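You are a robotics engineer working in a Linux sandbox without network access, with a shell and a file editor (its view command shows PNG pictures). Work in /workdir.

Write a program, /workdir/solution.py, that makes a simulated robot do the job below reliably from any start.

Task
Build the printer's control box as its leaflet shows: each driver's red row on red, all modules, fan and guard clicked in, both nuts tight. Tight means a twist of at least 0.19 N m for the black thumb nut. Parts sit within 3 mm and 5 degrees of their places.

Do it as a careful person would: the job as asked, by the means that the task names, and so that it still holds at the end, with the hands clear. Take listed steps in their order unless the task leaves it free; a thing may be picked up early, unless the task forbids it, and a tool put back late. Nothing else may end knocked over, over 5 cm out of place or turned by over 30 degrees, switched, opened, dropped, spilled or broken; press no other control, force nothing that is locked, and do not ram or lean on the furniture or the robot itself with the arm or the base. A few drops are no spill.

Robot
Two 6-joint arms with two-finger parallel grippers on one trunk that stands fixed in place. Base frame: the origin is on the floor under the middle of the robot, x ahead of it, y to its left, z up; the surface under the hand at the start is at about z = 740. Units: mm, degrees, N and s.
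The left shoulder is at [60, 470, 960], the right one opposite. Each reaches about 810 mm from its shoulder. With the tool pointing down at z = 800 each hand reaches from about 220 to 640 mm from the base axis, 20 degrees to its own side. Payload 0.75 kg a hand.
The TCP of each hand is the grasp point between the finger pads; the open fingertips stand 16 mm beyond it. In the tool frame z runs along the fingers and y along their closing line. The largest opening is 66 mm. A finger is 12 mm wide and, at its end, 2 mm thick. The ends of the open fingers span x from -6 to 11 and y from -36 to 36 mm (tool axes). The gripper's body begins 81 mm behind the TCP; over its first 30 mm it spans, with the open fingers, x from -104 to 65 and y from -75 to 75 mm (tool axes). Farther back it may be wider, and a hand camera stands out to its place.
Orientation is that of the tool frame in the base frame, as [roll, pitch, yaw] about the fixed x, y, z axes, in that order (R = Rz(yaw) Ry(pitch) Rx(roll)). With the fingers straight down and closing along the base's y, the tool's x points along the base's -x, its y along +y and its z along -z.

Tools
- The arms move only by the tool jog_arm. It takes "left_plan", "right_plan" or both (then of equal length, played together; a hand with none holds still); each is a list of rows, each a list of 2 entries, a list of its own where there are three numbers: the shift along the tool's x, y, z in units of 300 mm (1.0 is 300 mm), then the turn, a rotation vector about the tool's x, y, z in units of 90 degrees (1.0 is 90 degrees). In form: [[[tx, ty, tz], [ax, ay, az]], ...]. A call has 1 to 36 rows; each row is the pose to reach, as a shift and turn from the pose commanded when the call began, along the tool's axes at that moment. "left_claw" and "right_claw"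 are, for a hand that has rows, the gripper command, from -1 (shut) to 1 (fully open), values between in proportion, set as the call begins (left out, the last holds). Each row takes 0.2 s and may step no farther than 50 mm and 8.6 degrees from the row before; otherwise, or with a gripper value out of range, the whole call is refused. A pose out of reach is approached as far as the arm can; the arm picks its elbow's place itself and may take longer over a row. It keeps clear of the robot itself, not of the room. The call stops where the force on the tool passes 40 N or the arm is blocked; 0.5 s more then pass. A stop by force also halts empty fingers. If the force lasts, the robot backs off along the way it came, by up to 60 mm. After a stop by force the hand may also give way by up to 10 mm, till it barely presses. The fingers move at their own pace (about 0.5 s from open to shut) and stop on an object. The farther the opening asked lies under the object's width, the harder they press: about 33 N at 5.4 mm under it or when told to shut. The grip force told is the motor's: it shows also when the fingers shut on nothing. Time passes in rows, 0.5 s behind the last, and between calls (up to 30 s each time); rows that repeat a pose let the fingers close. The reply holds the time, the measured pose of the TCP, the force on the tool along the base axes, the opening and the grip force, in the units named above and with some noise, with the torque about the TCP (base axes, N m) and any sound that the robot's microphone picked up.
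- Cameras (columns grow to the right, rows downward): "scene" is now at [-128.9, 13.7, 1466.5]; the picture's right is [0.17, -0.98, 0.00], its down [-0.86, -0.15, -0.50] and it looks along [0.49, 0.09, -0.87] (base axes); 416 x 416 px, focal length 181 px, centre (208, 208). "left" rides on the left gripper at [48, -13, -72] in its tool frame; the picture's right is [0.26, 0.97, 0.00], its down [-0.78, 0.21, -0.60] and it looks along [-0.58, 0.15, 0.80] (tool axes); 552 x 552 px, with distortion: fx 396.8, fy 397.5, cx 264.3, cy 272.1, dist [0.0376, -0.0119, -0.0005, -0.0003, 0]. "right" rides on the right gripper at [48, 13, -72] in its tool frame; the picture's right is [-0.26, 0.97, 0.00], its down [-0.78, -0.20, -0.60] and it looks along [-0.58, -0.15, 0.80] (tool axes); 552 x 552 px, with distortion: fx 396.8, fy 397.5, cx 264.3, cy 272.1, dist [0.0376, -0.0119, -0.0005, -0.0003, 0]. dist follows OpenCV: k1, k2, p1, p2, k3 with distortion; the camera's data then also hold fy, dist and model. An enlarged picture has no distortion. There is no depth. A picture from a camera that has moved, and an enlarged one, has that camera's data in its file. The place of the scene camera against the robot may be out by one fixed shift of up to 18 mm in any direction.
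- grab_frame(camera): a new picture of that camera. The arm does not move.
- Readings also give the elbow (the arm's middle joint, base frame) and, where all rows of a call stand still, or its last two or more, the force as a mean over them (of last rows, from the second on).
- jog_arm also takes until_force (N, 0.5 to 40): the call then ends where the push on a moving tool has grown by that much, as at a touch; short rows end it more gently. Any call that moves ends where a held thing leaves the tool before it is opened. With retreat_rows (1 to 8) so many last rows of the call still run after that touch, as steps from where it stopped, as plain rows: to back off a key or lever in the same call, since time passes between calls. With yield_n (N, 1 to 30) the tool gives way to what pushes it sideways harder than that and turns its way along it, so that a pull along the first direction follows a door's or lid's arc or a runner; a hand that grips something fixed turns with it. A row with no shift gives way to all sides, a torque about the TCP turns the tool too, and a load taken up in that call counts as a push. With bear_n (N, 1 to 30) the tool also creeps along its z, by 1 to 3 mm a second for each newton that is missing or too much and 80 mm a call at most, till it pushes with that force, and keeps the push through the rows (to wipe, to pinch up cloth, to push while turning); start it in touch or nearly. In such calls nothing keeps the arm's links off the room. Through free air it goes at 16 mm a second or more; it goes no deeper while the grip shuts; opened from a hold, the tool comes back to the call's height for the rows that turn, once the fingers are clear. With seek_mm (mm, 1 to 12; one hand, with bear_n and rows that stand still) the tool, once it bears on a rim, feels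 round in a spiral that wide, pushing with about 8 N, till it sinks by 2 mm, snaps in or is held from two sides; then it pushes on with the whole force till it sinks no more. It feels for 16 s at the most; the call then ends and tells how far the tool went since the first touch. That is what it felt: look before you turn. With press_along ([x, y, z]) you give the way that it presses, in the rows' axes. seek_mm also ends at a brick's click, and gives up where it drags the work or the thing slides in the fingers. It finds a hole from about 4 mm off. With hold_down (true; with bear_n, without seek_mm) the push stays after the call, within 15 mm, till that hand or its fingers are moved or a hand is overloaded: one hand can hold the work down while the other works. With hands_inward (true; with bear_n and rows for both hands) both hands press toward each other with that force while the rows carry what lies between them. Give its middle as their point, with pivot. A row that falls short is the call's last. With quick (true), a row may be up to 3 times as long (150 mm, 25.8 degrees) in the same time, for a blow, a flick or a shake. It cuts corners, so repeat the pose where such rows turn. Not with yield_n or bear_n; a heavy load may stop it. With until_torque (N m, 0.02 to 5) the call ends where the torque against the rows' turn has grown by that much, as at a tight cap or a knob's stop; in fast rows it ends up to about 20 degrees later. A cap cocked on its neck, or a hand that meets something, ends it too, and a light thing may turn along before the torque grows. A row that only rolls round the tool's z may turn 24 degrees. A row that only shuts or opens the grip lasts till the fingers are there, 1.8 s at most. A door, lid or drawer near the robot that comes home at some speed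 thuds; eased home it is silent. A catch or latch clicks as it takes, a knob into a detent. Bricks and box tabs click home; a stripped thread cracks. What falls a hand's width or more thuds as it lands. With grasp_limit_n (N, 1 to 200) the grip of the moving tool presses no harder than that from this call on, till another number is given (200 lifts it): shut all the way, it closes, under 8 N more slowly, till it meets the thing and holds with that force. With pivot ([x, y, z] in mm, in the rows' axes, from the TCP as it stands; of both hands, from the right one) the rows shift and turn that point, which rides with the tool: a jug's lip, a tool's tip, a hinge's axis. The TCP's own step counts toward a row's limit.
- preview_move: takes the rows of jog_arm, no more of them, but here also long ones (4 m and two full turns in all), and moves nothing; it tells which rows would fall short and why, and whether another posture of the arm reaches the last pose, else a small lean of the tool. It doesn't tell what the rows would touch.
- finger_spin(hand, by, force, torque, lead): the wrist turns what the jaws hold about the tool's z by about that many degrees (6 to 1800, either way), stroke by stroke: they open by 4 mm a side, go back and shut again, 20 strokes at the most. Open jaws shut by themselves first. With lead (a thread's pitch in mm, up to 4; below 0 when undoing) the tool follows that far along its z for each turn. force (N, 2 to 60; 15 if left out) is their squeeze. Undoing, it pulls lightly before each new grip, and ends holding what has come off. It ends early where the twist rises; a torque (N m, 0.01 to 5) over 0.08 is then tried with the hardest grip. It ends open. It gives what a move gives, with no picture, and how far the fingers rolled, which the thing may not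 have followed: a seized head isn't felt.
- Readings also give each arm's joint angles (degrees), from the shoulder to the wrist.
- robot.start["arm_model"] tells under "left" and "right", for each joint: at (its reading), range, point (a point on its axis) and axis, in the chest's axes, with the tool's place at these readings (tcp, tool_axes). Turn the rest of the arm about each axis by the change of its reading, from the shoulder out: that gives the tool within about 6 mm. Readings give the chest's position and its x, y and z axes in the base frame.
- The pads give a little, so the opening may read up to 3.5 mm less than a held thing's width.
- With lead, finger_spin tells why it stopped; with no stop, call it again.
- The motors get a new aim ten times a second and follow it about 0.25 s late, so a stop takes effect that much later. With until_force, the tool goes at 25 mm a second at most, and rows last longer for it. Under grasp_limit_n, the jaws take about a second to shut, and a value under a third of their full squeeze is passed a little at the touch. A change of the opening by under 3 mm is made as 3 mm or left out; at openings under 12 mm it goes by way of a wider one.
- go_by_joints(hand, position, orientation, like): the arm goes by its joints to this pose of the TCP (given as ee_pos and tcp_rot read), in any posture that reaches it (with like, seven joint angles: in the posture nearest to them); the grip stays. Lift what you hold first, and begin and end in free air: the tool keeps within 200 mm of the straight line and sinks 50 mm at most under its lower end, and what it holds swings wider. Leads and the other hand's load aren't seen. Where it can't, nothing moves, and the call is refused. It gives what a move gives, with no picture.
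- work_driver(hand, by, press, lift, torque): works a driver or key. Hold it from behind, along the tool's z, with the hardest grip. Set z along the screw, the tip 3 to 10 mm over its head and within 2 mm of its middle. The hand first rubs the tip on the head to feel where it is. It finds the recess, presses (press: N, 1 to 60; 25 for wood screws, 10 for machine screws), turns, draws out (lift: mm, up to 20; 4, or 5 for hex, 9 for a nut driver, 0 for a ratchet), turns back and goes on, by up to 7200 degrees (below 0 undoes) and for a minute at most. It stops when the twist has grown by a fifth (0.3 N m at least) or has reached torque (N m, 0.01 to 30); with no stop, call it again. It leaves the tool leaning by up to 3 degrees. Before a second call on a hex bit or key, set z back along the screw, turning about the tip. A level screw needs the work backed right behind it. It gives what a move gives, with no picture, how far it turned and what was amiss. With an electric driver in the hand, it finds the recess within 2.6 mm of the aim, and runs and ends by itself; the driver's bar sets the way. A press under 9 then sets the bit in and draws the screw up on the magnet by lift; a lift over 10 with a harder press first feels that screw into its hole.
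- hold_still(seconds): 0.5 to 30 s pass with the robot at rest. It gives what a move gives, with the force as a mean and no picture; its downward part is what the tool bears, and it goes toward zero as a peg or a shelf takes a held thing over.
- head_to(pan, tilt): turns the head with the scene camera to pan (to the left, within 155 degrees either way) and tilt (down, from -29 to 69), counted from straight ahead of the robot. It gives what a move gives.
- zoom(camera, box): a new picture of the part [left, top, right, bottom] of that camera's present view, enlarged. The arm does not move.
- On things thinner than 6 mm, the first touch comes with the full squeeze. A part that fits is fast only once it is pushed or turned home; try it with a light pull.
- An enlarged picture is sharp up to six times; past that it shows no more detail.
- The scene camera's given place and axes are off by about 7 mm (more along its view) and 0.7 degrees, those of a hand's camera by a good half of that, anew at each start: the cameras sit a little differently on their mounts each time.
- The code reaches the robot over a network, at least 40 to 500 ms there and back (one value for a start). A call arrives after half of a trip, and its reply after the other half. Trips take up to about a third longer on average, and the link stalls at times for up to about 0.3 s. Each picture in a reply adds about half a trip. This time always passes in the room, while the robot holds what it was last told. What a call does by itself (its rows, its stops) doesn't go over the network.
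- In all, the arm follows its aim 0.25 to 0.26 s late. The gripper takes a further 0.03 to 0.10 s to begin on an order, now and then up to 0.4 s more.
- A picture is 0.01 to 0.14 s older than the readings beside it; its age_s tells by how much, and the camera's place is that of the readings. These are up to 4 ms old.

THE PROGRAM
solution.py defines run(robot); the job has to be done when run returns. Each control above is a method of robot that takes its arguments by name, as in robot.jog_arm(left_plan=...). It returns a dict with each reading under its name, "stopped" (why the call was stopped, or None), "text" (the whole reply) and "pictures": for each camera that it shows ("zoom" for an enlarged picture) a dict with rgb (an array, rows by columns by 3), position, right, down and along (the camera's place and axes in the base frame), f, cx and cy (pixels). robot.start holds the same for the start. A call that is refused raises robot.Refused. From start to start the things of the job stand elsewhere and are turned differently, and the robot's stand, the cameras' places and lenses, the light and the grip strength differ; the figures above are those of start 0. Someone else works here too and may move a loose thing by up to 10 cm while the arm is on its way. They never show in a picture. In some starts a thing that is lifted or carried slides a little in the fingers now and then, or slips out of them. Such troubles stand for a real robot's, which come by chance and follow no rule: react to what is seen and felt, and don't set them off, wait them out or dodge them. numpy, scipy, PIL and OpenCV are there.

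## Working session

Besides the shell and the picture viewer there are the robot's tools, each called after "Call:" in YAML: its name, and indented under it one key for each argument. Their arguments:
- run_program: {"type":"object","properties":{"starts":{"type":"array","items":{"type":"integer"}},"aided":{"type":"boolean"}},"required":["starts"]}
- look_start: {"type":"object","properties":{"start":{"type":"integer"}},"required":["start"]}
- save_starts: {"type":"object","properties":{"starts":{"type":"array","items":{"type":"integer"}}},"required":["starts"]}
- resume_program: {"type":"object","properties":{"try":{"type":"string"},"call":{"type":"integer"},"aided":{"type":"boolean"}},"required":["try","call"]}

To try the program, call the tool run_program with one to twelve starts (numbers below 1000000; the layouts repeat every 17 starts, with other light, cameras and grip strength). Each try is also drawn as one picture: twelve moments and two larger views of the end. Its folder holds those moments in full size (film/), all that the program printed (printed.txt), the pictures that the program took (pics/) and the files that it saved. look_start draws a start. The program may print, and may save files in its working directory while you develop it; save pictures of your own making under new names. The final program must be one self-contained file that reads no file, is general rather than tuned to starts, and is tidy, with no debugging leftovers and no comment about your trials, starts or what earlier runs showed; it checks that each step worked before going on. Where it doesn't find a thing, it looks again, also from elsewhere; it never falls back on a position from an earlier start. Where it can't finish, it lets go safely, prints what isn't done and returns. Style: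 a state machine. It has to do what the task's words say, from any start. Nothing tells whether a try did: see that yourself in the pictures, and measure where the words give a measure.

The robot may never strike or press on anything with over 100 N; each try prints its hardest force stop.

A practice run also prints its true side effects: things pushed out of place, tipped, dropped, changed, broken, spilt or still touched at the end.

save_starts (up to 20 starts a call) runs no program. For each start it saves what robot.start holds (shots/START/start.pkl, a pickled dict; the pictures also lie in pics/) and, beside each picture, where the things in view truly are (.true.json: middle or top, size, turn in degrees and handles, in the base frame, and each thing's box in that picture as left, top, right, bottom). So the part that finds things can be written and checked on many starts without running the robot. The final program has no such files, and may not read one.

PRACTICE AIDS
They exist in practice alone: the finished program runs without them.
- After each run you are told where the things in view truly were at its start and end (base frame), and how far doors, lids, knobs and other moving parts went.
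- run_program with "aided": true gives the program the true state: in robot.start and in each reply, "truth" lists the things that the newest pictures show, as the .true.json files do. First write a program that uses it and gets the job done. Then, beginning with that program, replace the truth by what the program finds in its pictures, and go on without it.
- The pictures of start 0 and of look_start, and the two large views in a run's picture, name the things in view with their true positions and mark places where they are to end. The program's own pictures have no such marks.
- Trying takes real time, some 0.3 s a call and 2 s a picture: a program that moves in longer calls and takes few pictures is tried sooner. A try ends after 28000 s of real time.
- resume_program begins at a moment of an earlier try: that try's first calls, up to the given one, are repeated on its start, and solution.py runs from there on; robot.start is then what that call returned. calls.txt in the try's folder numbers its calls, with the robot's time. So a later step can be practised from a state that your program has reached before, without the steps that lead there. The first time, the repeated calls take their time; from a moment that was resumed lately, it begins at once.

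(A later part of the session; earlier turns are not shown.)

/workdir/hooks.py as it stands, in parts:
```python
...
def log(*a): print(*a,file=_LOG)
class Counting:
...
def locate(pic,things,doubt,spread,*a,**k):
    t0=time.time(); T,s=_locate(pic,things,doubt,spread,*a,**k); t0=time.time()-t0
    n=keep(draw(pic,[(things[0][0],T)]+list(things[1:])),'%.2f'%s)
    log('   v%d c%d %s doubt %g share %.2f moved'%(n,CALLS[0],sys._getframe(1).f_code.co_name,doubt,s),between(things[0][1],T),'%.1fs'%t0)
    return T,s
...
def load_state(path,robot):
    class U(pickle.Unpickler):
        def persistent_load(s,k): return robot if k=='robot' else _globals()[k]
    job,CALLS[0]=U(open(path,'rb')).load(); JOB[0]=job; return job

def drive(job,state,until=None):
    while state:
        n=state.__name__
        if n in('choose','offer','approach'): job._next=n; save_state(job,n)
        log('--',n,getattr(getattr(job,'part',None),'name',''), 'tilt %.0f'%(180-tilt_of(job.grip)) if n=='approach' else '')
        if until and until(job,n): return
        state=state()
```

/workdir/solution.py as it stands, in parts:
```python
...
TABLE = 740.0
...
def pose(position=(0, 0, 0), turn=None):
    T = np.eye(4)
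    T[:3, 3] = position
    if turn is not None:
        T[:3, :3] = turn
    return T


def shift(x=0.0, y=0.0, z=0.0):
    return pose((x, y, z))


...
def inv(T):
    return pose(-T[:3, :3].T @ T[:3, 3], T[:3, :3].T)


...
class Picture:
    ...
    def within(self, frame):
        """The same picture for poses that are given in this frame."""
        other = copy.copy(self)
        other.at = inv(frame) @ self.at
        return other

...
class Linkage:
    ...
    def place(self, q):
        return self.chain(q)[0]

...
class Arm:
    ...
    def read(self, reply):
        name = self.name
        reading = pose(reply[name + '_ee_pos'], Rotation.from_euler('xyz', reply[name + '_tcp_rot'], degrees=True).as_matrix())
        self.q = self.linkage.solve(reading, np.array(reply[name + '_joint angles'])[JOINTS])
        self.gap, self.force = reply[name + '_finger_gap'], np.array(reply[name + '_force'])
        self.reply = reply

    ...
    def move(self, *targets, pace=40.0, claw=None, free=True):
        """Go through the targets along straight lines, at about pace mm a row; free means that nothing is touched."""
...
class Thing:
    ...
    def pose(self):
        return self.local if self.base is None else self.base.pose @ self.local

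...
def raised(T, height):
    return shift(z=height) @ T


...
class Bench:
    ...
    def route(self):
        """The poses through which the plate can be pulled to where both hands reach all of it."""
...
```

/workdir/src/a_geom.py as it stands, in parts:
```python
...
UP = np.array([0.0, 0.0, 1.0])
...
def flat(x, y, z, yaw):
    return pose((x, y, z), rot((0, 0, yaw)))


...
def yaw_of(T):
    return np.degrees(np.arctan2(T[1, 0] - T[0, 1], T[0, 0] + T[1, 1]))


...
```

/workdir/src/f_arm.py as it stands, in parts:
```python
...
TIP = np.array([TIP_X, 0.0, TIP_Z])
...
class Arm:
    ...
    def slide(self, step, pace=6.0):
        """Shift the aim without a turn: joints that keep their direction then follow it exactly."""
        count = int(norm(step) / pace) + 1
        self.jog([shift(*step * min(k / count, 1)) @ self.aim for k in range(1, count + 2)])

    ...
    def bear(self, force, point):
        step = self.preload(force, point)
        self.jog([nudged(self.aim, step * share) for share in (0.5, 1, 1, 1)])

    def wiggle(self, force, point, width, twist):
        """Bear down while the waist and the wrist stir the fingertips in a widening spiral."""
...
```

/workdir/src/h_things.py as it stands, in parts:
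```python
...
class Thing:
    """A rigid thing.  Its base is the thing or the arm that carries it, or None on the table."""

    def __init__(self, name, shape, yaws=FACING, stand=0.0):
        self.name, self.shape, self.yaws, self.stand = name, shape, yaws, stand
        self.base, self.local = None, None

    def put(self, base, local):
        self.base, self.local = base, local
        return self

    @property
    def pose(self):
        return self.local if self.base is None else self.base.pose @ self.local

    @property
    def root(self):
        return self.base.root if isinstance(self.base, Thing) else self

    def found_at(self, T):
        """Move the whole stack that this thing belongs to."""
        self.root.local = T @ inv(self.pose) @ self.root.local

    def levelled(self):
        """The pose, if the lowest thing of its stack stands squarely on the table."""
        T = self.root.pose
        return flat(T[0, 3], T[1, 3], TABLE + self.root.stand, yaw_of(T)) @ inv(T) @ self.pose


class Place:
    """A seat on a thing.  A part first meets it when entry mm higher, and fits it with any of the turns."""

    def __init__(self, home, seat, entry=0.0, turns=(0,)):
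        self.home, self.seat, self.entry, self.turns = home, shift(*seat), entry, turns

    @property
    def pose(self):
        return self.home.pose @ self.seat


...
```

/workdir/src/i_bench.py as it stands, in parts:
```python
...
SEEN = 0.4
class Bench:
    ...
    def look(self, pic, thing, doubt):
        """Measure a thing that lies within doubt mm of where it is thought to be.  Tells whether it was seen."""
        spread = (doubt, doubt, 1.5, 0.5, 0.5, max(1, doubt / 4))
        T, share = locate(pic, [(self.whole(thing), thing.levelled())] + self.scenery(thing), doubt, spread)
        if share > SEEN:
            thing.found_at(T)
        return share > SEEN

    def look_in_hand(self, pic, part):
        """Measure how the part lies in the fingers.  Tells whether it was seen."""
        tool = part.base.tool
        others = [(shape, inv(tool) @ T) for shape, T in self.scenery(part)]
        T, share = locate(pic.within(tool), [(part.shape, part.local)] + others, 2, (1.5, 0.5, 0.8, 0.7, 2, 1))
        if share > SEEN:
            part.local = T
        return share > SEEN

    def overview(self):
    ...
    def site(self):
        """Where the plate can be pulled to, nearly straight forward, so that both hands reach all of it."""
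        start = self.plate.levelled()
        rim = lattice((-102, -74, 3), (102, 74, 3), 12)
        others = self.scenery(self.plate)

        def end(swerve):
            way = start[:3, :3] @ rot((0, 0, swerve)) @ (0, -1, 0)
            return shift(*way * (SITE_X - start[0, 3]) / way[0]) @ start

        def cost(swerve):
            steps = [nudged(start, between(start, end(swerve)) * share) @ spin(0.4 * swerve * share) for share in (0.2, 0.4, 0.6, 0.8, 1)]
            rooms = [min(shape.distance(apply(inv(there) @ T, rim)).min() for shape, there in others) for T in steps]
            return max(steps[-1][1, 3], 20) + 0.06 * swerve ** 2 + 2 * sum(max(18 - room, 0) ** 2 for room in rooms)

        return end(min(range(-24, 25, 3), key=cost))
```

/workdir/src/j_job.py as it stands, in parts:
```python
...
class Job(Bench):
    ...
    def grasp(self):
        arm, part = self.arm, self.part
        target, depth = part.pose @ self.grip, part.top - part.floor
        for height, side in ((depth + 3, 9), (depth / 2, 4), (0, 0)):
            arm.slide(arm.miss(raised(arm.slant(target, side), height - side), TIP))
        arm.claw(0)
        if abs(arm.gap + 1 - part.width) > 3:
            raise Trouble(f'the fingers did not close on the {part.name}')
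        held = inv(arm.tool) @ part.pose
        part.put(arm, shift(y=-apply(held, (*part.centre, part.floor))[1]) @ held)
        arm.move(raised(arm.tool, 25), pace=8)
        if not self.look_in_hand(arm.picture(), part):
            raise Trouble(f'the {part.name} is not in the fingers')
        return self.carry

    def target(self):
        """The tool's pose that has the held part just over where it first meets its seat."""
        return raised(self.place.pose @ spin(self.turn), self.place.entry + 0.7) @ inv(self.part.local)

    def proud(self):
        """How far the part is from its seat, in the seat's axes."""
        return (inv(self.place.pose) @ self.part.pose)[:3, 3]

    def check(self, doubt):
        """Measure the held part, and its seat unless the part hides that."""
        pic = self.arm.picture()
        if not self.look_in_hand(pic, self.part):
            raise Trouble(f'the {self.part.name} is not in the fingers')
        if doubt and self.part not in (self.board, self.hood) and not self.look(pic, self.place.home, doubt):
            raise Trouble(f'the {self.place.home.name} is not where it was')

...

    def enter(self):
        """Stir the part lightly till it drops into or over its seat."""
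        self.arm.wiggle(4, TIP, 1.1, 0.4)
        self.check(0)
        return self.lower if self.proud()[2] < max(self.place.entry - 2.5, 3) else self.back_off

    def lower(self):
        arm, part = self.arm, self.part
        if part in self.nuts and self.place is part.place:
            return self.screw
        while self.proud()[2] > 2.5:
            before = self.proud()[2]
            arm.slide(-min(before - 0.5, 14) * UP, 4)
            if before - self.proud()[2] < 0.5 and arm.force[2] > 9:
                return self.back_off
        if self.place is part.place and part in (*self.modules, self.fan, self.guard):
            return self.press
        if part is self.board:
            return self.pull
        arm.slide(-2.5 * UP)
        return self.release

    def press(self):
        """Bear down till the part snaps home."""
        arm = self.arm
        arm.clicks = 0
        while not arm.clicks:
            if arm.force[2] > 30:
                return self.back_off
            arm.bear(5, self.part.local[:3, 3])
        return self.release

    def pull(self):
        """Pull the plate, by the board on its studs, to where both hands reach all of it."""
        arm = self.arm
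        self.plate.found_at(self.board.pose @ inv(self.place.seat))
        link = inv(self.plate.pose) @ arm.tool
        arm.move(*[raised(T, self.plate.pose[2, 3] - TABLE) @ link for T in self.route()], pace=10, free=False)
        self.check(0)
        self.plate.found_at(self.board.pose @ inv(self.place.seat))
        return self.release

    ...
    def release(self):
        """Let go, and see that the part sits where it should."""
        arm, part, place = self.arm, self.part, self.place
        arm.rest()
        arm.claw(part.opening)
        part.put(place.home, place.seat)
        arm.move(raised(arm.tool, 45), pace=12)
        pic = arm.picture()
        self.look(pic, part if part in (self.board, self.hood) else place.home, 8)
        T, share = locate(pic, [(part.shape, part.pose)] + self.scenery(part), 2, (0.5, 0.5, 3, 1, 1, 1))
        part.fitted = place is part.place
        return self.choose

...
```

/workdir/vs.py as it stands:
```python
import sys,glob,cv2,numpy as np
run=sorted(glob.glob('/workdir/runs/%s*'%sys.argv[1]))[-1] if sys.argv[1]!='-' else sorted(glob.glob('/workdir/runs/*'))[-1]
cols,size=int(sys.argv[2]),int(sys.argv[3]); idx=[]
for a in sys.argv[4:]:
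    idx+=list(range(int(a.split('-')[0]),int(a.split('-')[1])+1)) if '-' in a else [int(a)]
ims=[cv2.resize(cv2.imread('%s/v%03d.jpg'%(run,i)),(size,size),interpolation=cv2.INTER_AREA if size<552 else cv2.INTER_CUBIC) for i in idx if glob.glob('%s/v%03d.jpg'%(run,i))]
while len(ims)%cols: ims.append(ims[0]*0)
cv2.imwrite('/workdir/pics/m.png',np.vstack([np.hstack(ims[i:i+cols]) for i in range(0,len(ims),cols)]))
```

```bash
cd /workdir && python - <<'E'
s=open('src/i_bench.py').read()
s=s.replace("range(-24, 25, 3)","range(-15, 16, 3)")
s=s.replace('''        T, share = locate(pic.within(tool), [(part.shape, part.local)] + others, 2, (1.5, 0.5, 0.8, 0.7, 2, 1))
        if share > SEEN:
            part.local = T
        return share > SEEN
''','''        pic = pic.within(tool)
        T, share = locate(pic, [(part.shape, part.local)] + others, 2, (1.5, 0.5, 0.8, 0.7, 2, 1))
        if share < max(SEEN, 0.85 * part.likeness):
            slid = locate(pic, [(part.shape, part.local)] + others, 8, (5, 0.7, 5, 2, 8, 4))
            T, share = max((T, share), slid, key=lambda fit: fit[1])
        if share > SEEN:
            part.local, part.likeness = T, share
        return share > SEEN
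''')
open('src/i_bench.py','w').write(s)
s=open('src/j_job.py').read()
s=s.replace("""        arm.move(raised(arm.tool, 25), pace=8)
""","""        part.likeness = 0.0
        arm.move(raised(arm.tool, 25), pace=8)
""")
s=s.replace("""        link = inv(self.plate.pose) @ arm.tool
        arm.move(*[raised(T, self.plate.pose[2, 3] - TABLE) @ link for T in self.route()], pace=10, free=False)
        self.check(0)
""","""        arm.move(shift(*(self.site() - self.plate.pose)[:2, 3]) @ arm.tool, pace=10, free=False)
""")
s=s.replace("self.look(pic, part if part in (self.board, self.hood) else place.home, 8)","self.look(pic, part if part in (self.board, self.hood) else place.home, 25 if part is self.board else 6)")
s=s.replace("max(self.place.entry - 2.5, 3)","max(self.place.entry - 2.3, 3)")
open('src/j_job.py','w').write(s)
E
ls runs/033_start4/*.pkl
cat > x9.py <<'E'
def run(robot):
    job=load_state('/workdir/runs/%s/state_%d.pkl'%RESUME,Counting(robot))
    if 'PATCH' in globals(): PATCH(job)
    drive(job,getattr(job,job._next),globals().get('UNTIL'))
E
cat > B <<'E'
#!/bin/bash
# B RUN CALL [extra python]  -> resume build ; B -> fresh build
cd /workdir
if [ -z "$1" ] || [ "$1" = "-" ]; then (cat src/*.py hooks.py; echo "$2"; echo "def run(robot):
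    job=JOB[0]=Job(Counting(robot)); drive(job,job.begin,globals().get('UNTIL'))") > solution.py
else (cat src/*.py hooks.py; echo "RESUME=('$(basename $(ls -d runs/$1*|tail -1))',$2)"; echo "$3"; cat x9.py) > solution.py; fi
python -c "import solution" && rm -f log.txt
E
chmod +x B; ./B 033 70 "PATCH=lambda j:[setattr(p,'likeness',0) for p in j.parts]"
```

```text
runs/033_start4/state_70.pkl
runs/033_start4/state_72.pkl
runs/033_start4/state_84.pkl
runs/033_start4/state_94.pkl
```

Call:
resume_program:
  try: "033_start4"
  call: 70

```text
start 4: the program crashed; ended at 473 s after 198 calls; force stops 0; side effects: cb driver4 is still touched; picture: runs/034_start4/film.png
truly, at the start (base frame, mm): steel base plate middle [455.0, 71.0, 775.0], turned -95.0 degrees; main board middle [421.0, 303.0, 766.0], turned -89.0 degrees; vented hood middle [665.0, 334.0, 772.0], turned -72.0 degrees; motor driver middle [518.0, -133.0, 761.0], turned -100.0 degrees; motor driver middle [512.0, -172.0, 761.0], turned -100.0 degrees; motor driver middle [505.0, -212.0, 761.0], turned -100.0 degrees; motor driver middle [498.0, -251.0, 761.0], turned -100.0 degrees; motor driver middle [453.0, -243.0, 761.0], turned -100.0 degrees; radio module middle [473.0, -125.0, 757.0], turned -100.0 degrees; heat sink middle [466.0, -164.0, 758.0], turned -100.0 degrees; heater relay middle [459.0, -204.0, 759.0], turned -100.0 degrees; terminal block middle [428.0, -117.0, 759.0], turned -100.0 degrees; terminal block middle [421.0, -156.0, 759.0], turned -100.0 degrees; red blade fuse middle [414.0, -196.0, 760.0], turned -100.0 degrees; yellow blade fuse middle [407.0, -235.0, 760.0], turned -100.0 degrees; cooling fan middle [639.0, 115.0, 750.0], turned -114.0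 degrees
truly, at the end (base frame, mm): steel base plate middle [310.0, 52.0, 775.0], turned -92.0 degrees; main board middle [310.0, 52.0, 770.0], turned -91.0 degrees; vented hood middle [665.0, 334.0, 772.0], turned -72.0 degrees; motor driver middle [353.0, 109.0, 774.0], turned -91.0 degrees; motor driver middle [352.0, 80.0, 774.0], turned -91.0 degrees; motor driver middle [352.0, 51.0, 774.0], turned -92.0 degrees; motor driver middle [363.0, 9.0, 791.0], turned -93.0 degrees; terminal block middle [428.0, -116.0, 759.0], turned -100.0 degrees; cooling fan middle [639.0, 115.0, 750.0], turned -114.0 degrees; fan guard middle [597.0, 30.0, 745.0], turned -88.0 degrees; module holder middle [464.0, -182.0, 748.0], turned -100.0 degrees; peg strip middle [604.0, -65.0, 750.0], turned -73.0 degrees; board rest middle [421.0, 302.0, 747.0], turned -89.0 degrees; control box leaflet middle [800.0, -20.0, 873.0], turned -94.0 degrees; folded yellow t-shirt middle [382.0, 785.0, 771.0], turned -89.0 degrees
Traceback (most recent call last):
  File "solution.py", line 1518, in run
    drive(job,getattr(job,job._next),globals().get('UNTIL'))
    ~~~~~^^^^^^^^^^^^^^^^^^^^^^^^^^^^^^^^^^^^^^^^^^^^^^^^^^^
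  File "solution.py", line 1512, in drive
    state=state()
  File "solution.py", line 1360, in offer
    self.check(2)
    ~~~~~~~~~~^^^
  File "solution.py", line 1349, in check
    raise Trouble(f'the {self.place.home.name} is not where it was')
<run_path>.Trouble: the main board is not where it was
```

```bash
cd /workdir; ./L | grep -E "^--|wiggle|heard|stopped|bear" | grep -vE "^-- (grasp|carry|enter|lower|choose|release|press|offer)" | grep -B1 -A1 -E "^--|heard|stopped|wiggle" | grep -v '^--$' | cut -c1-120 | tail -120
```

```text
-- preview main board 
-- approach main board tilt 0
 c91 l wiggle 4 proud [-1.31 -1.28 50.31] F[-1 2 2] gap 15.0/33
-- back_off main board 
 c101 l wiggle 4 proud [-1.24 -1.23 45.87] F[1 -0 0] gap 15.0/33
-- pull main board 
-- approach driver 1 tilt 30
 c131 r wiggle 4 proud [-2.09 -0.72 5.85] F[4 2 9] gap 13.8/34
-- back_off driver 1 
 c141 r wiggle 4 proud [-0.37 0.48 2.24] F[-2 -4 5] gap 13.8/33
 c143 r bear 5 proud [-0.2 0.5 2.05] F[-4 -7 7] gap 13.8/33
 c145 r bear 5 proud [-0.14 0.35 1.98] F[2 1 15] gap 13.8/33
 <146 jog_arm> heard: snap
 c146 r bear 5 proud [0.08 0.17 0.96] F[-7 -7 14] gap 13.8/34
-- approach driver 2 tilt 21
 c169 r wiggle 4 proud [-0.25 0.53 4.39] F[2 1 4] gap 13.8/32
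 c173 r bear 5 proud [-0.24 0.52 1.81] F[-11 -19 10] gap 13.8/33
 c175 r bear 5 proud [-0.13 0.65 1.61] F[-3 -6 17] gap 13.8/33
 <176 jog_arm> heard: snap
 c176 r bear 5 proud [0.05 0.39 0.66] F[-0 -2 20] gap 13.8/33
-- approach driver 3 tilt 12
-- back_off driver 3 
-- back_off driver 3 
 c215 r wiggle 4 proud [-1.44 -1.39 2.38] F[-3 -6 4] gap 13.8/33
 c217 r bear 5 proud [-1.11 -0.8 1.33] F[5 8 10] gap 13.8/33
 c226 r bear 5 proud [-0.9 -0.35 0.48] F[5 11 34] gap 13.8/33
-- back_off driver 3 
 c235 r wiggle 4 proud [-1.81 0.74 2.3] F[-6 -12 3] gap 13.8/33
 c237 r bear 5 proud [-1.41 0.5 2.3] F[-1 -1 7] gap 13.8/34
 c239 r bear 5 proud [-1.33 0.61 2.14] F[-5 -8 11] gap 13.8/32
 <240 jog_arm> heard: snap
 c240 r bear 5 proud [-1.17 0.42 0.85] F[-6 -7 13] gap 13.8/33
-- approach driver 4 tilt 6
 c263 r wiggle 4 proud [-2.27 3.7 7.04] F[-9 -12 5] gap 13.8/33
-- back_off driver 4 
```

```bash
cd /workdir && ./L | sed -n '/-- carry driver 3/,$p' | cut -c1-150 | grep -v "slide\|== state" | head -90
```

```text
-- carry driver 3 
 c191 r move err [-3.67 -0.64 -1.61 -0.13 0.42 0.39] proud [17.82 0.32 75.86] F[-5 -7 2] gap 13.8/32
 v37 c192 look_in_hand doubt 2 share 0.82 moved [-0.05 0.05 0.24 0.01 0.14 -0.12] 0.3s
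 v38 c192 look doubt 10 share 0.69 moved [-0.3 -0.2 0.42 0.18 -0.17 -0.17] 0.5s
-- offer driver 3 
 c193 r move err [-0.9 1.59 2.05 0.07 0.12 0.16] proud [8.68 1.29 31.58] F[-9 -16 2] gap 13.8/33
 v39 c194 look_in_hand doubt 2 share 0.80 moved [0.03 -0.01 -0.05 -0.09 0.01 -0.15] 0.3s
 v40 c194 look doubt 2 share 0.62 moved [-0.05 -0.1 0.2 0.5 -0.35 -0] 0.4s
 c198 r close_in miss [-0.23 -1.54 -0.56] askew [-0.12 0.35 0.3] proud [-1.63 0.28 8.04] F[-11 -16 3] gap 13.8/33
-- back_off driver 3 
 c199 r rest proud [-1.64 0.69 8.74] F[-5 -10 -2] gap 13.8/33
 c200 r move err [-0.16 -0.77 -0.97 -0.22 -0.02 -0.12] proud [-0.94 0.66 25.77] F[0 -1 -8] gap 13.8/33
-- offer driver 3 
 c201 r move err [0.09 1.16 0.87 0.41 0.02 0.34] proud [8.78 2.42 30.44] F[-10 -15 2] gap 13.8/33
 v41 c202 look_in_hand doubt 2 share 0.83 moved [-0.04 -0.03 -0.02 -0.08 -0.24 -0.1] 0.3s
 v42 c202 look doubt 2 share 0.62 moved [-0.05 -0.43 0.2 0.45 -0.31 -0] 0.4s
 c206 r close_in miss [-0.48 -1.57 -1.21] askew [0.97 0.08 -0.05] proud [-1.54 0.5 8.7] F[-3 -6 4] gap 13.8/33
-- back_off driver 3 
 c207 r rest proud [-1.85 0.5 8.9] F[2 4 -1] gap 13.8/33
 c208 r move err [0.19 -0.59 1.03 -0.3 0.08 -0.32] proud [-1.31 0.78 27.93] F[1 0 -8] gap 13.8/32
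-- offer driver 3 
 c209 r move err [-0.9 0.73 -1.98 0.2 -0.12 0.2] proud [9.35 1.46 27.58] F[-9 -16 3] gap 13.8/33
 v43 c210 look_in_hand doubt 2 share 0.81 moved [0.02 0.07 -0.07 -0.01 -0.11 -0.13] 0.3s
 v44 c210 look doubt 2 share 0.61 moved [-0.38 0.29 0.18 0.27 0.07 0.05] 0.4s
 c214 r close_in miss [-0.36 -0.32 -0.27] askew [0.63 -0.54 0.32] proud [-0.29 0.28 7.77] F[-8 -12 3] gap 13.8/33
-- enter driver 3 
 c215 r wiggle 4 proud [-1.44 -1.39 2.38] F[-3 -6 4] gap 13.8/33
 v45 c216 look_in_hand doubt 2 share 0.80 moved [0.01 -0.03 -0.03 -0.06 -0.06 -0.09] 0.3s
-- lower driver 3 
-- press driver 3 
 c217 r bear 5 proud [-1.11 -0.8 1.33] F[5 8 10] gap 13.8/33
 c218 r bear 5 proud [-0.97 -0.78 1.34] F[1 0 11] gap 13.8/33
 c219 r bear 5 proud [-0.96 -0.84 1.25] F[-6 -9 12] gap 13.8/33
 c220 r bear 5 proud [-0.91 -0.62 1.01] F[-4 -6 14] gap 13.8/33
 c221 r bear 5 proud [-0.91 -0.62 1.01] F[-0 -1 20] gap 13.8/33
 c222 r bear 5 proud [-0.91 -0.52 0.91] F[1 4 21] gap 13.8/33
 c223 r bear 5 proud [-1.02 -0.49 0.72] F[2 6 24] gap 13.8/33
 c224 r bear 5 proud [-1.03 -0.35 0.64] F[8 12 29] gap 13.8/33
 c225 r bear 5 proud [-0.93 -0.45 0.64] F[-3 -2 29] gap 13.8/33
 c226 r bear 5 proud [-0.9 -0.35 0.48] F[5 11 34] gap 13.8/33
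-- back_off driver 3 
 c227 r rest proud [-0.91 -1.77 1.48] F[-5 -9 -2] gap 13.8/33
 c228 r move err [0.49 0.72 0.5 -0.04 -0.15 0.02] proud [-1.74 -1.28 25.27] F[2 2 -7] gap 13.8/33
-- offer driver 3 
 c229 r move err [-0.16 1.75 -0.19 0.25 0.09 -0.45] proud [8.39 1.93 29.3] F[-11 -17 1] gap 13.8/33
 v46 c230 look_in_hand doubt 2 share 0.81 moved [-0.03 0.04 -0.24 -0.23 0.55 0.47] 0.2s
 v47 c230 look doubt 2 share 0.64 moved [0.28 -1.56 0.2 0.49 -0.25 -0.25] 0.2s
 c234 r close_in miss [0.26 0.24 1.21] askew [-0.85 1.02 -0.42] proud [0.09 -0.11 6.29] F[-10 -16 3] gap 13.8/33
-- enter driver 3 
 c235 r wiggle 4 proud [-1.81 0.74 2.3] F[-6 -12 3] gap 13.8/33
 v48 c236 look_in_hand doubt 2 share 0.76 moved [0.02 0.06 -0.1 0.07 -0.15 -0.16] 0.3s
-- lower driver 3 
-- press driver 3 
 c237 r bear 5 proud [-1.41 0.5 2.3] F[-1 -1 7] gap 13.8/34
 c238 r bear 5 proud [-1.43 0.64 2.11] F[5 7 11] gap 13.8/33
 c239 r bear 5 proud [-1.33 0.61 2.14] F[-5 -8 11] gap 13.8/32
 <240 jog_arm> heard: snap
 c240 r bear 5 proud [-1.17 0.42 0.85] F[-6 -7 13] gap 13.8/33
-- release driver 3 
 c241 r rest proud [-1.12 0.34 1.06] F[5 6 -2] gap 13.8/32
 c242 r claw 28.8 proud [-1.02 0.38 1.26] F[7 11 -1] gap 28.8/0
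 c243 r move err [-0.21 -0.6 1.03 -0.44 0.14 0.01] F[4 5 -7] gap 28.8/0
 v49 c244 look doubt 6 share 0.75 moved [0.66 0.03 1.81 -0.26 -0.33 0.93] 0.4s
 v50 c244 release doubt 2 share 0.87 moved [-0.85 0.31 -0.44 -0.39 -0.13 -0.58] 0.2s
-- choose driver 3 
-- approach driver 4 tilt 6
 c245 r move err [1.81 -0.69 -1.98 -0.08 -0.13 0.52] F[2 1 4] gap 28.8/0
 v51 c246 look doubt 15 share 0.74 moved [0.25 0.6 -0.55 -0.12 -0.2 0.24] 0.4s
 c247 r move err [-0.03 0.25 0.69 0.1 -0.01 -0.17] F[-11 -6 3] gap 28.8/0
 v52 c248 look doubt 3 share 0.73 moved [-0.19 0.22 -0.16 -0.05 -0.15 0.06] 0.3s
-- grasp driver 4 
 c252 r claw 0 F[-10 -5 4] gap 13.8/34
 c253 r move err [-0.21 0.76 0.7 0.05 0.12 -0.13] F[1 0 -7] gap 13.8/33
 v53 c254 look_in_hand doubt 2 share 0.82 moved [0.1 0.03 -0.03 -0.05 0.38 0.02] 0.3s
-- carry driver 4 
 c255 r move err [1.28 0.59 -0.65 0.15 -0.4 -0.28] proud [16.71 5.25 74.89] F[2 2 5] gap 13.8/33
 v54 c256 look_in_hand doubt 2 share 0.80 moved [-0.02 0.04 0.12 0.01 -0.03 0.09] 0.3s
 v55 c256 look doubt 10 share 0.76 moved [-0.02 0.5 1.38 -0.08 -0.05 -0.11] 0.5s
-- offer driver 4 
 c257 r move err [0.29 1.14 0.41 -0.27 0.01 -0.33] proud [9.43 2.43 26.21] F[-9 -15 3] gap 13.8/33
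 v56 c258 look_in_hand doubt 2 share 0.80 moved [-0.01 -0.03 0.01 -0.04 -0.05 0.07] 0.3s
 v57 c258 look doubt 2 share 0.52 moved [0.02 0.16 2.74 0.53 -0.03 -1.5] 0.4s
 c262 r close_in miss [-0.63 0.49 -0.26] askew [-0.84 0.06 1.23] proud [0.3 0.82 7.04] F[-10 -16 3] gap 13.8/33
-- enter driver 4 
 c263 r wiggle 4 proud [-2.27 3.7 7.04] F[-9 -12 5] gap 13.8/33
 v58 c264 look_in_hand doubt 2 share 0.77 moved [0.02 0.01 -0.02 -0.17 0.08 0.29] 0.3s
-- back_off driver 4 
 c265 r rest proud [-2.23 3.69 7.05] F[8 12 1] gap 13.8/33
 c266 r move err [-0.05 0.16 3.3 0.27 -0.16 -0.02] proud [-2.69 3.7 22.75] F[2 2 -7] gap 13.8/33
-- offer driver 4 
```

```bash
cd /workdir && python vs.py - 3 552 44 45 47 55 57 60
```

```text
(no output)
```

View /workdir/pics/m.png

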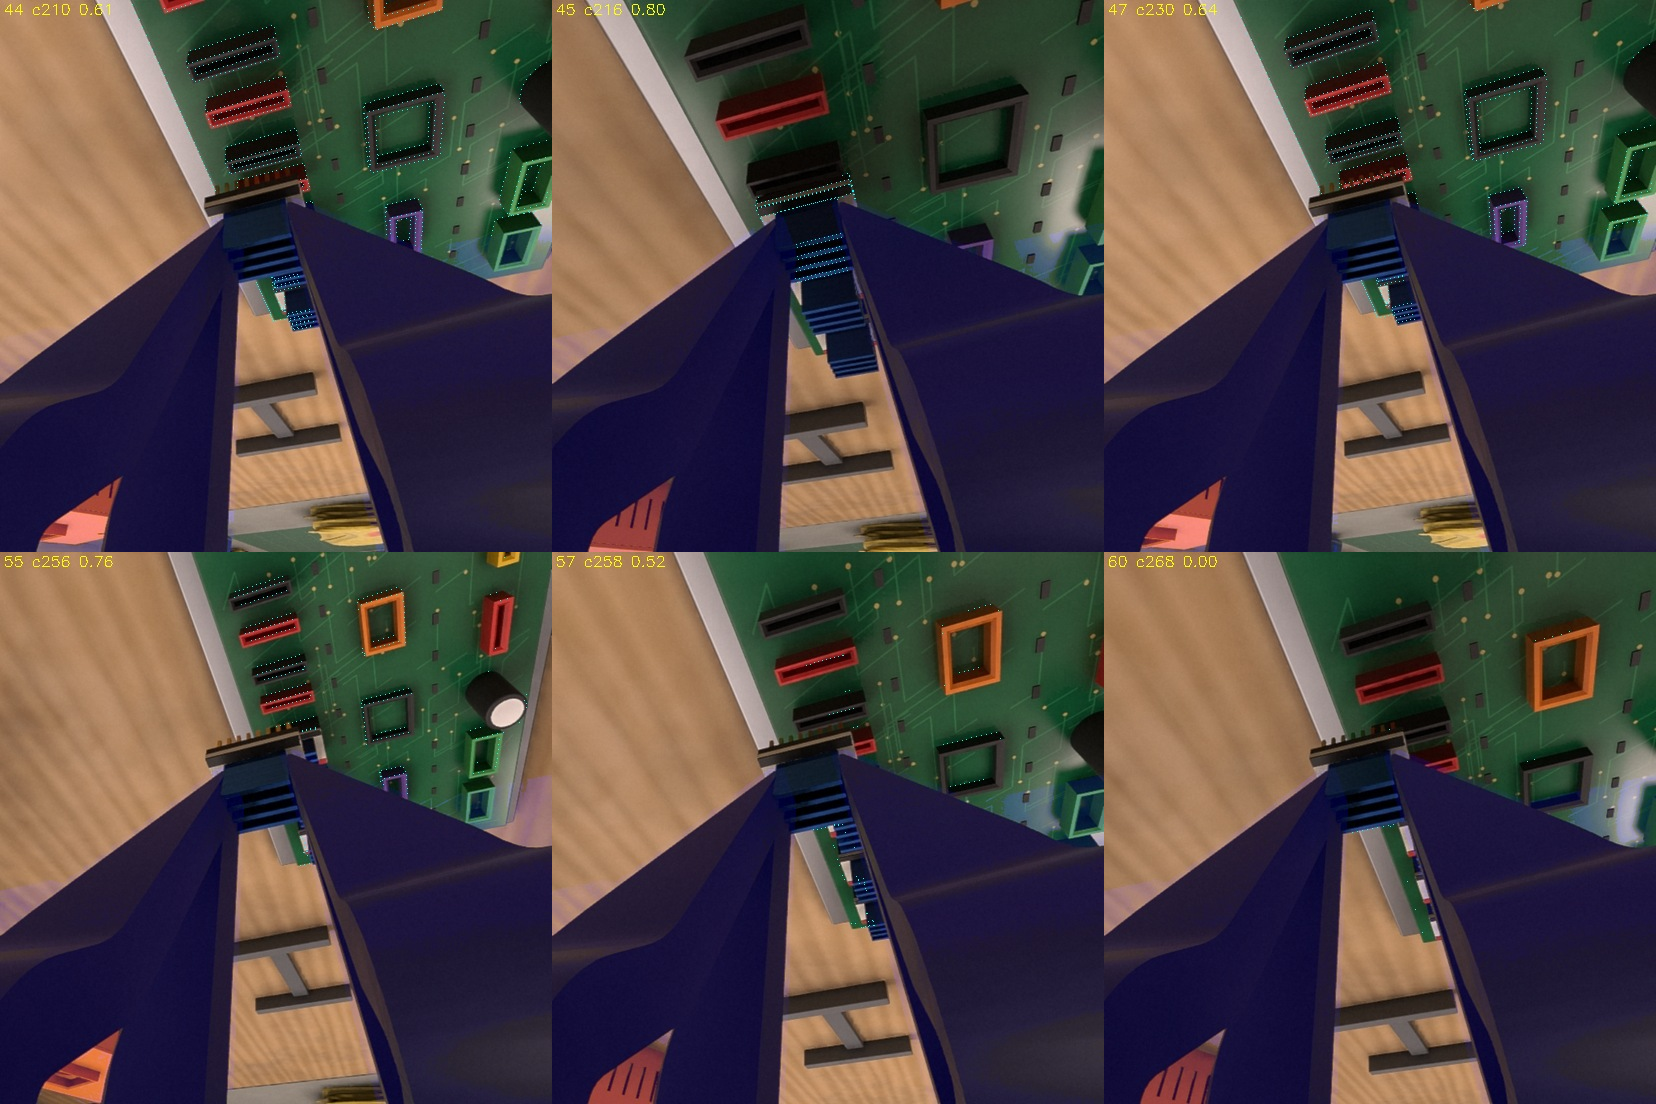

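```bash
cd /workdir && python - <<'E'
s=open('src/h_things.py').read()
a=s.index('    def found_at'); b=s.index('class Place')
s=s[:a]+'''    @property
    def offset(self):
        """The pose on the lowest thing of its stack."""
        return np.eye(4) if self.root is self else self.base.offset @ self.local

    def found_at(self, T):
        """Move the whole stack that this thing belongs to."""
        self.root.local = T @ inv(self.offset)

    def levelled(self):
        """The pose, if the lowest thing of its stack stands squarely on the table."""
        T = self.root.pose
        return flat(T[0, 3], T[1, 3], TABLE + self.root.stand, yaw_of(T)) @ self.offset


'''+s[b:]
open('src/h_things.py','w').write(s)
E
grep "state choose" runs/034_start4/log.txt | tr '\n' ' '
cat > S <<'E'
#!/bin/bash
# short summary of a run's log
./L $1 | awk '/^-- approach/{printf "\n%s |",substr($0,13)} /^-- back_off/{printf " BACK"} /^-- (recover|relocate|refind|search)/{printf " %s",toupper($2)} /TROUBLE/{printf " {%s}",$0} /close_in/{match($0,/miss \[[^]]*\]/); printf " %s m%s",$1,substr($0,RSTART+5,RLENGTH-5)} /wiggle/{match($0,/proud \[[^]]*\]/); printf " w%s",substr($0,RSTART+6,RLENGTH-6)} /heard|stopped/{sub(/^ *<[0-9]+ [a-z_]+> /,""); printf " <%s>",substr($0,1,60); h=1} / bear /{if(h){match($0,/proud.*\] gap/); printf " %s",substr($0,RSTART+6,RLENGTH-10)}; h=0} / release doubt/{match($0,/share.*\]/); printf " => %s",substr($0,RSTART+6,RLENGTH-6)} END{print ""}' | sed -E 's/(\.[0-9])[0-9]/\1/g; s/moved //'
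E
chmod +x S
```

```text
== state choose at call 70 == state choose at call 111 == state choose at call 150 == state choose at call 180 == state choose at call 244 
```

```bash
cd /workdir && ./B 034 150 "
def PATCH(j):
    for t in j.things: t.local=pose(t.local[:3,3],rot(rotvec(t.local)))"
```

```text
(no output)
```

Call:
resume_program:
  try: "034_start4"
  call: 150

```text
start 4: the program crashed; ended at 416 s after 82 calls; force stops 1, the hardest at 40 N; side effects: cb driver2 is still touched; picture: runs/035_start4/film.png
truly, at the start (base frame, mm): steel base plate middle [455.0, 71.0, 775.0], turned -95.0 degrees; main board middle [421.0, 303.0, 766.0], turned -89.0 degrees; vented hood middle [665.0, 334.0, 772.0], turned -72.0 degrees; motor driver middle [518.0, -133.0, 761.0], turned -100.0 degrees; motor driver middle [512.0, -172.0, 761.0], turned -100.0 degrees; motor driver middle [505.0, -212.0, 761.0], turned -100.0 degrees; motor driver middle [498.0, -251.0, 761.0], turned -100.0 degrees; motor driver middle [453.0, -243.0, 761.0], turned -100.0 degrees; radio module middle [473.0, -125.0, 757.0], turned -100.0 degrees; heat sink middle [466.0, -164.0, 758.0], turned -100.0 degrees; heater relay middle [459.0, -204.0, 759.0], turned -100.0 degrees; terminal block middle [428.0, -117.0, 759.0], turned -100.0 degrees; terminal block middle [421.0, -156.0, 759.0], turned -100.0 degrees; red blade fuse middle [414.0, -196.0, 760.0], turned -100.0 degrees; yellow blade fuse middle [407.0, -235.0, 760.0], turned -100.0 degrees; cooling fan middle [639.0, 115.0, 750.0], turned -114.0 degrees
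truly, at the end (base frame, mm): steel base plate middle [309.0, 52.0, 775.0], turned -92.0 degrees; main board middle [309.0, 51.0, 770.0], turned -92.0 degrees; vented hood middle [665.0, 334.0, 772.0], turned -72.0 degrees; motor driver middle [354.0, 107.0, 774.0], turned -92.0 degrees; motor driver middle [352.0, 81.0, 774.0], turned -92.0 degrees; cooling fan middle [639.0, 115.0, 750.0], turned -114.0 degrees; fan guard middle [597.0, 30.0, 745.0], turned -88.0 degrees; board rest middle [421.0, 302.0, 747.0], turned -89.0 degrees; module holder middle [463.0, -183.0, 748.0], turned -100.0 degrees; peg strip middle [604.0, -65.0, 750.0], turned -73.0 degrees; folded yellow t-shirt middle [382.0, 785.0, 771.0], turned -89.0 degrees
Traceback (most recent call last):
  File "solution.py", line 1525, in run
    drive(job,getattr(job,job._next),globals().get('UNTIL'))
    ~~~~~^^^^^^^^^^^^^^^^^^^^^^^^^^^^^^^^^^^^^^^^^^^^^^^^^^^
  File "solution.py", line 1517, in drive
    state=state()
  File "solution.py", line 1408, in press
    arm.bear(5, self.part.local[:3, 3])
    ~~~~~~~~^^^^^^^^^^^^^^^^^^^^^^^^^^^
  File "solution.py", line 1479, in g
    try: return f(s,*a,**k)
                ~^^^^^^^^^^
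  File "solution.py", line 887, in bear
    self.jog([nudged(self.aim, step * share) for share in (0.5, 1, 1, 1)])
    ~~~~~~~~^^^^^^^^^^^^^^^^^^^^^^^^^^^^^^^^^^^^^^^^^^^^^^^^^^^^^^^^^^^^^^
  File "solution.py", line 833, in jog
    raise Trouble(f'the {self.name} arm was {self.reply["stopped"]}')
<run_path>.Trouble: the right arm was stopped in row 4 (right hand): the force on the tool passed its limit at 40 N (the readings are from after the stop); the commanded pose is now the measured one
```

```bash
cd /workdir; ./S
```

```text
driver 2 tilt 21 | c168 m[0.0 -0.4 -1.4] w[-1.6 -0.2 3.3] BACK c189 m[0.3 -0.2 0.7] w[-2.9 -0.3 2.2] BACK c209 m[-0.3 -0.9 -1.2] w[-2.6 -0.7 4.5] BACK c219 m[0.0 0.3 0.0] w[-2.6 -0.3 4.1] <stopped in row 4 (right hand): the force on the tool passed > [-2.9 -0.0 1.1] F[3 5 1]
```

```bash
cd /workdir && python - <<'E'
s=open('src/j_job.py').read()
a=s.index('    def enter(self)'); b=s.index('    def lower(self)')
s=s[:a]+'''    def enter(self):
        """Push the part lightly till it drops into or over its seat; stir it where two holes have to meet two studs."""
        arm, inside = self.arm, max(self.place.entry - 2.3, 3)
        if self.part in (self.board, self.hood):
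            arm.wiggle(4, TIP, 1.1, 0.4)
            self.check(0)
        else:
            for push in range(4):
                arm.slide(-2.5 * UP) if push < 2 else arm.bear(4, TIP)
                if self.proud()[2] < inside:
                    break
        return self.lower if self.proud()[2] < inside and np.abs(self.proud()[:2]).max() < 2 else self.back_off

'''+s[b:]
s=s.replace("self.place.entry + 0.7) @ inv","self.place.entry + 0.3) @ inv")
s=s.replace("""            if arm.force[2] > 30:""","""            if arm.force[2] > 28:""")
open('src/j_job.py','w').write(s)
s=open('S').read()
s=s.replace("/wiggle/{","/^-- (lower|back_off)/{match(last,/proud \\[[^]]*\\]/); if(!w) printf \" e%s\",substr(last,RSTART+6,RLENGTH-6)} /proud/{last=$0; w=/wiggle|close_in/} /wiggle/{")
open('S','w').write(s)
E
./B 034 150 "
def PATCH(j):
    for t in j.things: t.local=pose(t.local[:3,3],rot(rotvec(t.local)))"
```

```text
(no output)
```

Call:
resume_program:
  try: "034_start4"
  call: 150

```text
start 4: the program crashed; ended at 629 s after 249 calls; force stops 0; side effects: cb relay is still touched; picture: runs/036_start4/film.png
truly, at the start (base frame, mm): steel base plate middle [455.0, 71.0, 775.0], turned -95.0 degrees; main board middle [421.0, 303.0, 766.0], turned -89.0 degrees; vented hood middle [665.0, 334.0, 772.0], turned -72.0 degrees; motor driver middle [518.0, -133.0, 761.0], turned -100.0 degrees; motor driver middle [512.0, -172.0, 761.0], turned -100.0 degrees; motor driver middle [505.0, -212.0, 761.0], turned -100.0 degrees; motor driver middle [498.0, -251.0, 761.0], turned -100.0 degrees; motor driver middle [453.0, -243.0, 761.0], turned -100.0 degrees; radio module middle [473.0, -125.0, 757.0], turned -100.0 degrees; heat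 sink middle [466.0, -164.0, 758.0], turned -100.0 degrees; heater relay middle [459.0, -204.0, 759.0], turned -100.0 degrees; terminal block middle [428.0, -117.0, 759.0], turned -100.0 degrees; terminal block middle [421.0, -156.0, 759.0], turned -100.0 degrees; red blade fuse middle [414.0, -196.0, 760.0], turned -100.0 degrees; yellow blade fuse middle [407.0, -235.0, 760.0], turned -100.0 degrees; cooling fan middle [639.0, 115.0, 750.0], turned -114.0 degrees
truly, at the end (base frame, mm): steel base plate middle [310.0, 52.0, 775.0], turned -92.0 degrees; main board middle [310.0, 53.0, 770.0], turned -92.0 degrees; vented hood middle [665.0, 334.0, 772.0], turned -72.0 degrees; motor driver middle [354.0, 109.0, 774.0], turned -92.0 degrees; motor driver middle [353.0, 80.0, 774.0], turned -91.0 degrees; motor driver middle [351.0, 23.0, 774.0], turned -92.0 degrees; motor driver middle [350.0, -6.0, 774.0], turned -92.0 degrees; heater relay middle [308.0, 11.0, 775.0], turned -91.0 degrees; cooling fan middle [639.0, 115.0, 750.0], turned -114.0 degrees; fan guard middle [597.0, 30.0, 745.0], turned -88.0 degrees; module holder middle [463.0, -182.0, 748.0], turned -99.0 degrees; peg strip middle [604.0, -65.0, 750.0], turned -73.0 degrees; board rest middle [421.0, 302.0, 747.0], turned -89.0 degrees; folded yellow t-shirt middle [382.0, 785.0, 771.0], turned -89.0 degrees
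Traceback (most recent call last):
  File "solution.py", line 1532, in run
    drive(job,getattr(job,job._next),globals().get('UNTIL'))
    ~~~~~^^^^^^^^^^^^^^^^^^^^^^^^^^^^^^^^^^^^^^^^^^^^^^^^^^^
  File "solution.py", line 1524, in drive
    state=state()
  File "solution.py", line 1374, in back_off
    raise Trouble(f'the {self.part.name} does not go in')
<run_path>.Trouble: the heater relay does not go in
```

```bash
cd /workdir; ./S
```

```text
driver 2 tilt 21 | c168 m[-0.5 -0.1 -0.4] BACK e[-0.9 0.9 6.0] c180 m[-0.8 -1.9 -1.9] BACK c188 m[-0.1 -0.2 0.4] e[-0.3 0.5 1.9] <heard: snap> [0.2 0.4 0.6] F[-2 -5 20] => 0.8 [-0.0 -0.3 0.5 0.1 0.0 0.1]
driver 3 tilt 12 | c217 m[-1.6 -1.6 -0.4] BACK c225 m[-0.4 -0.7 -1.2] e[-0.7 -0.0 2.1] <heard: snap> [-0.3 0.3 0.7] F[1 3 19] => 0.8 [-0.1 -0.0 0.2 0.0 0.3 -0.3]
driver 4 tilt 3 | c254 m[0.1 -0.2 1.3] e[-0.8 0.3 1.3] <heard: snap> [-0.4 0.4 0.3] F[5 5 16] => 0.8 [-0.1 -0.0 0.2 0.1 0.3 -0.2]
driver 5 tilt 0 | c282 m[0.1 -0.2 0.7] BACK e[-1.1 0.4 4.9] c294 m[-0.4 -0.8 -0.2] e[-0.7 0.2 4.3] <heard: snap> [-0.1 -0.1 -0.1] F[-4 -8 19] => 0.8 [-0.1 -0.0 0.1 0.0 0.4 -0.0]
heater relay tilt 0 | c323 m[0.5 0.5 -0.3] BACK e[0.4 -0.2 4.0] c335 m[-0.0 -0.7 -1.1] BACK e[-1.4 0.7 4.0] c347 m[-0.0 0.0 -1.1] BACK e[-0.8 0.6 4.2] c359 m[-0.4 -0.6 -1.3] BACK e[-1.0 0.5 4.5] c371 m[-0.0 -0.0 -1.0] BACK e[-1.2 0.4 4.1] c383 m[-0.4 -0.8 -1.6] BACK e[-1.1 0.6 5.1] c395 m[-0.1 -0.2 -0.7] BACK e[-1.3 0.7 3.9]
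```

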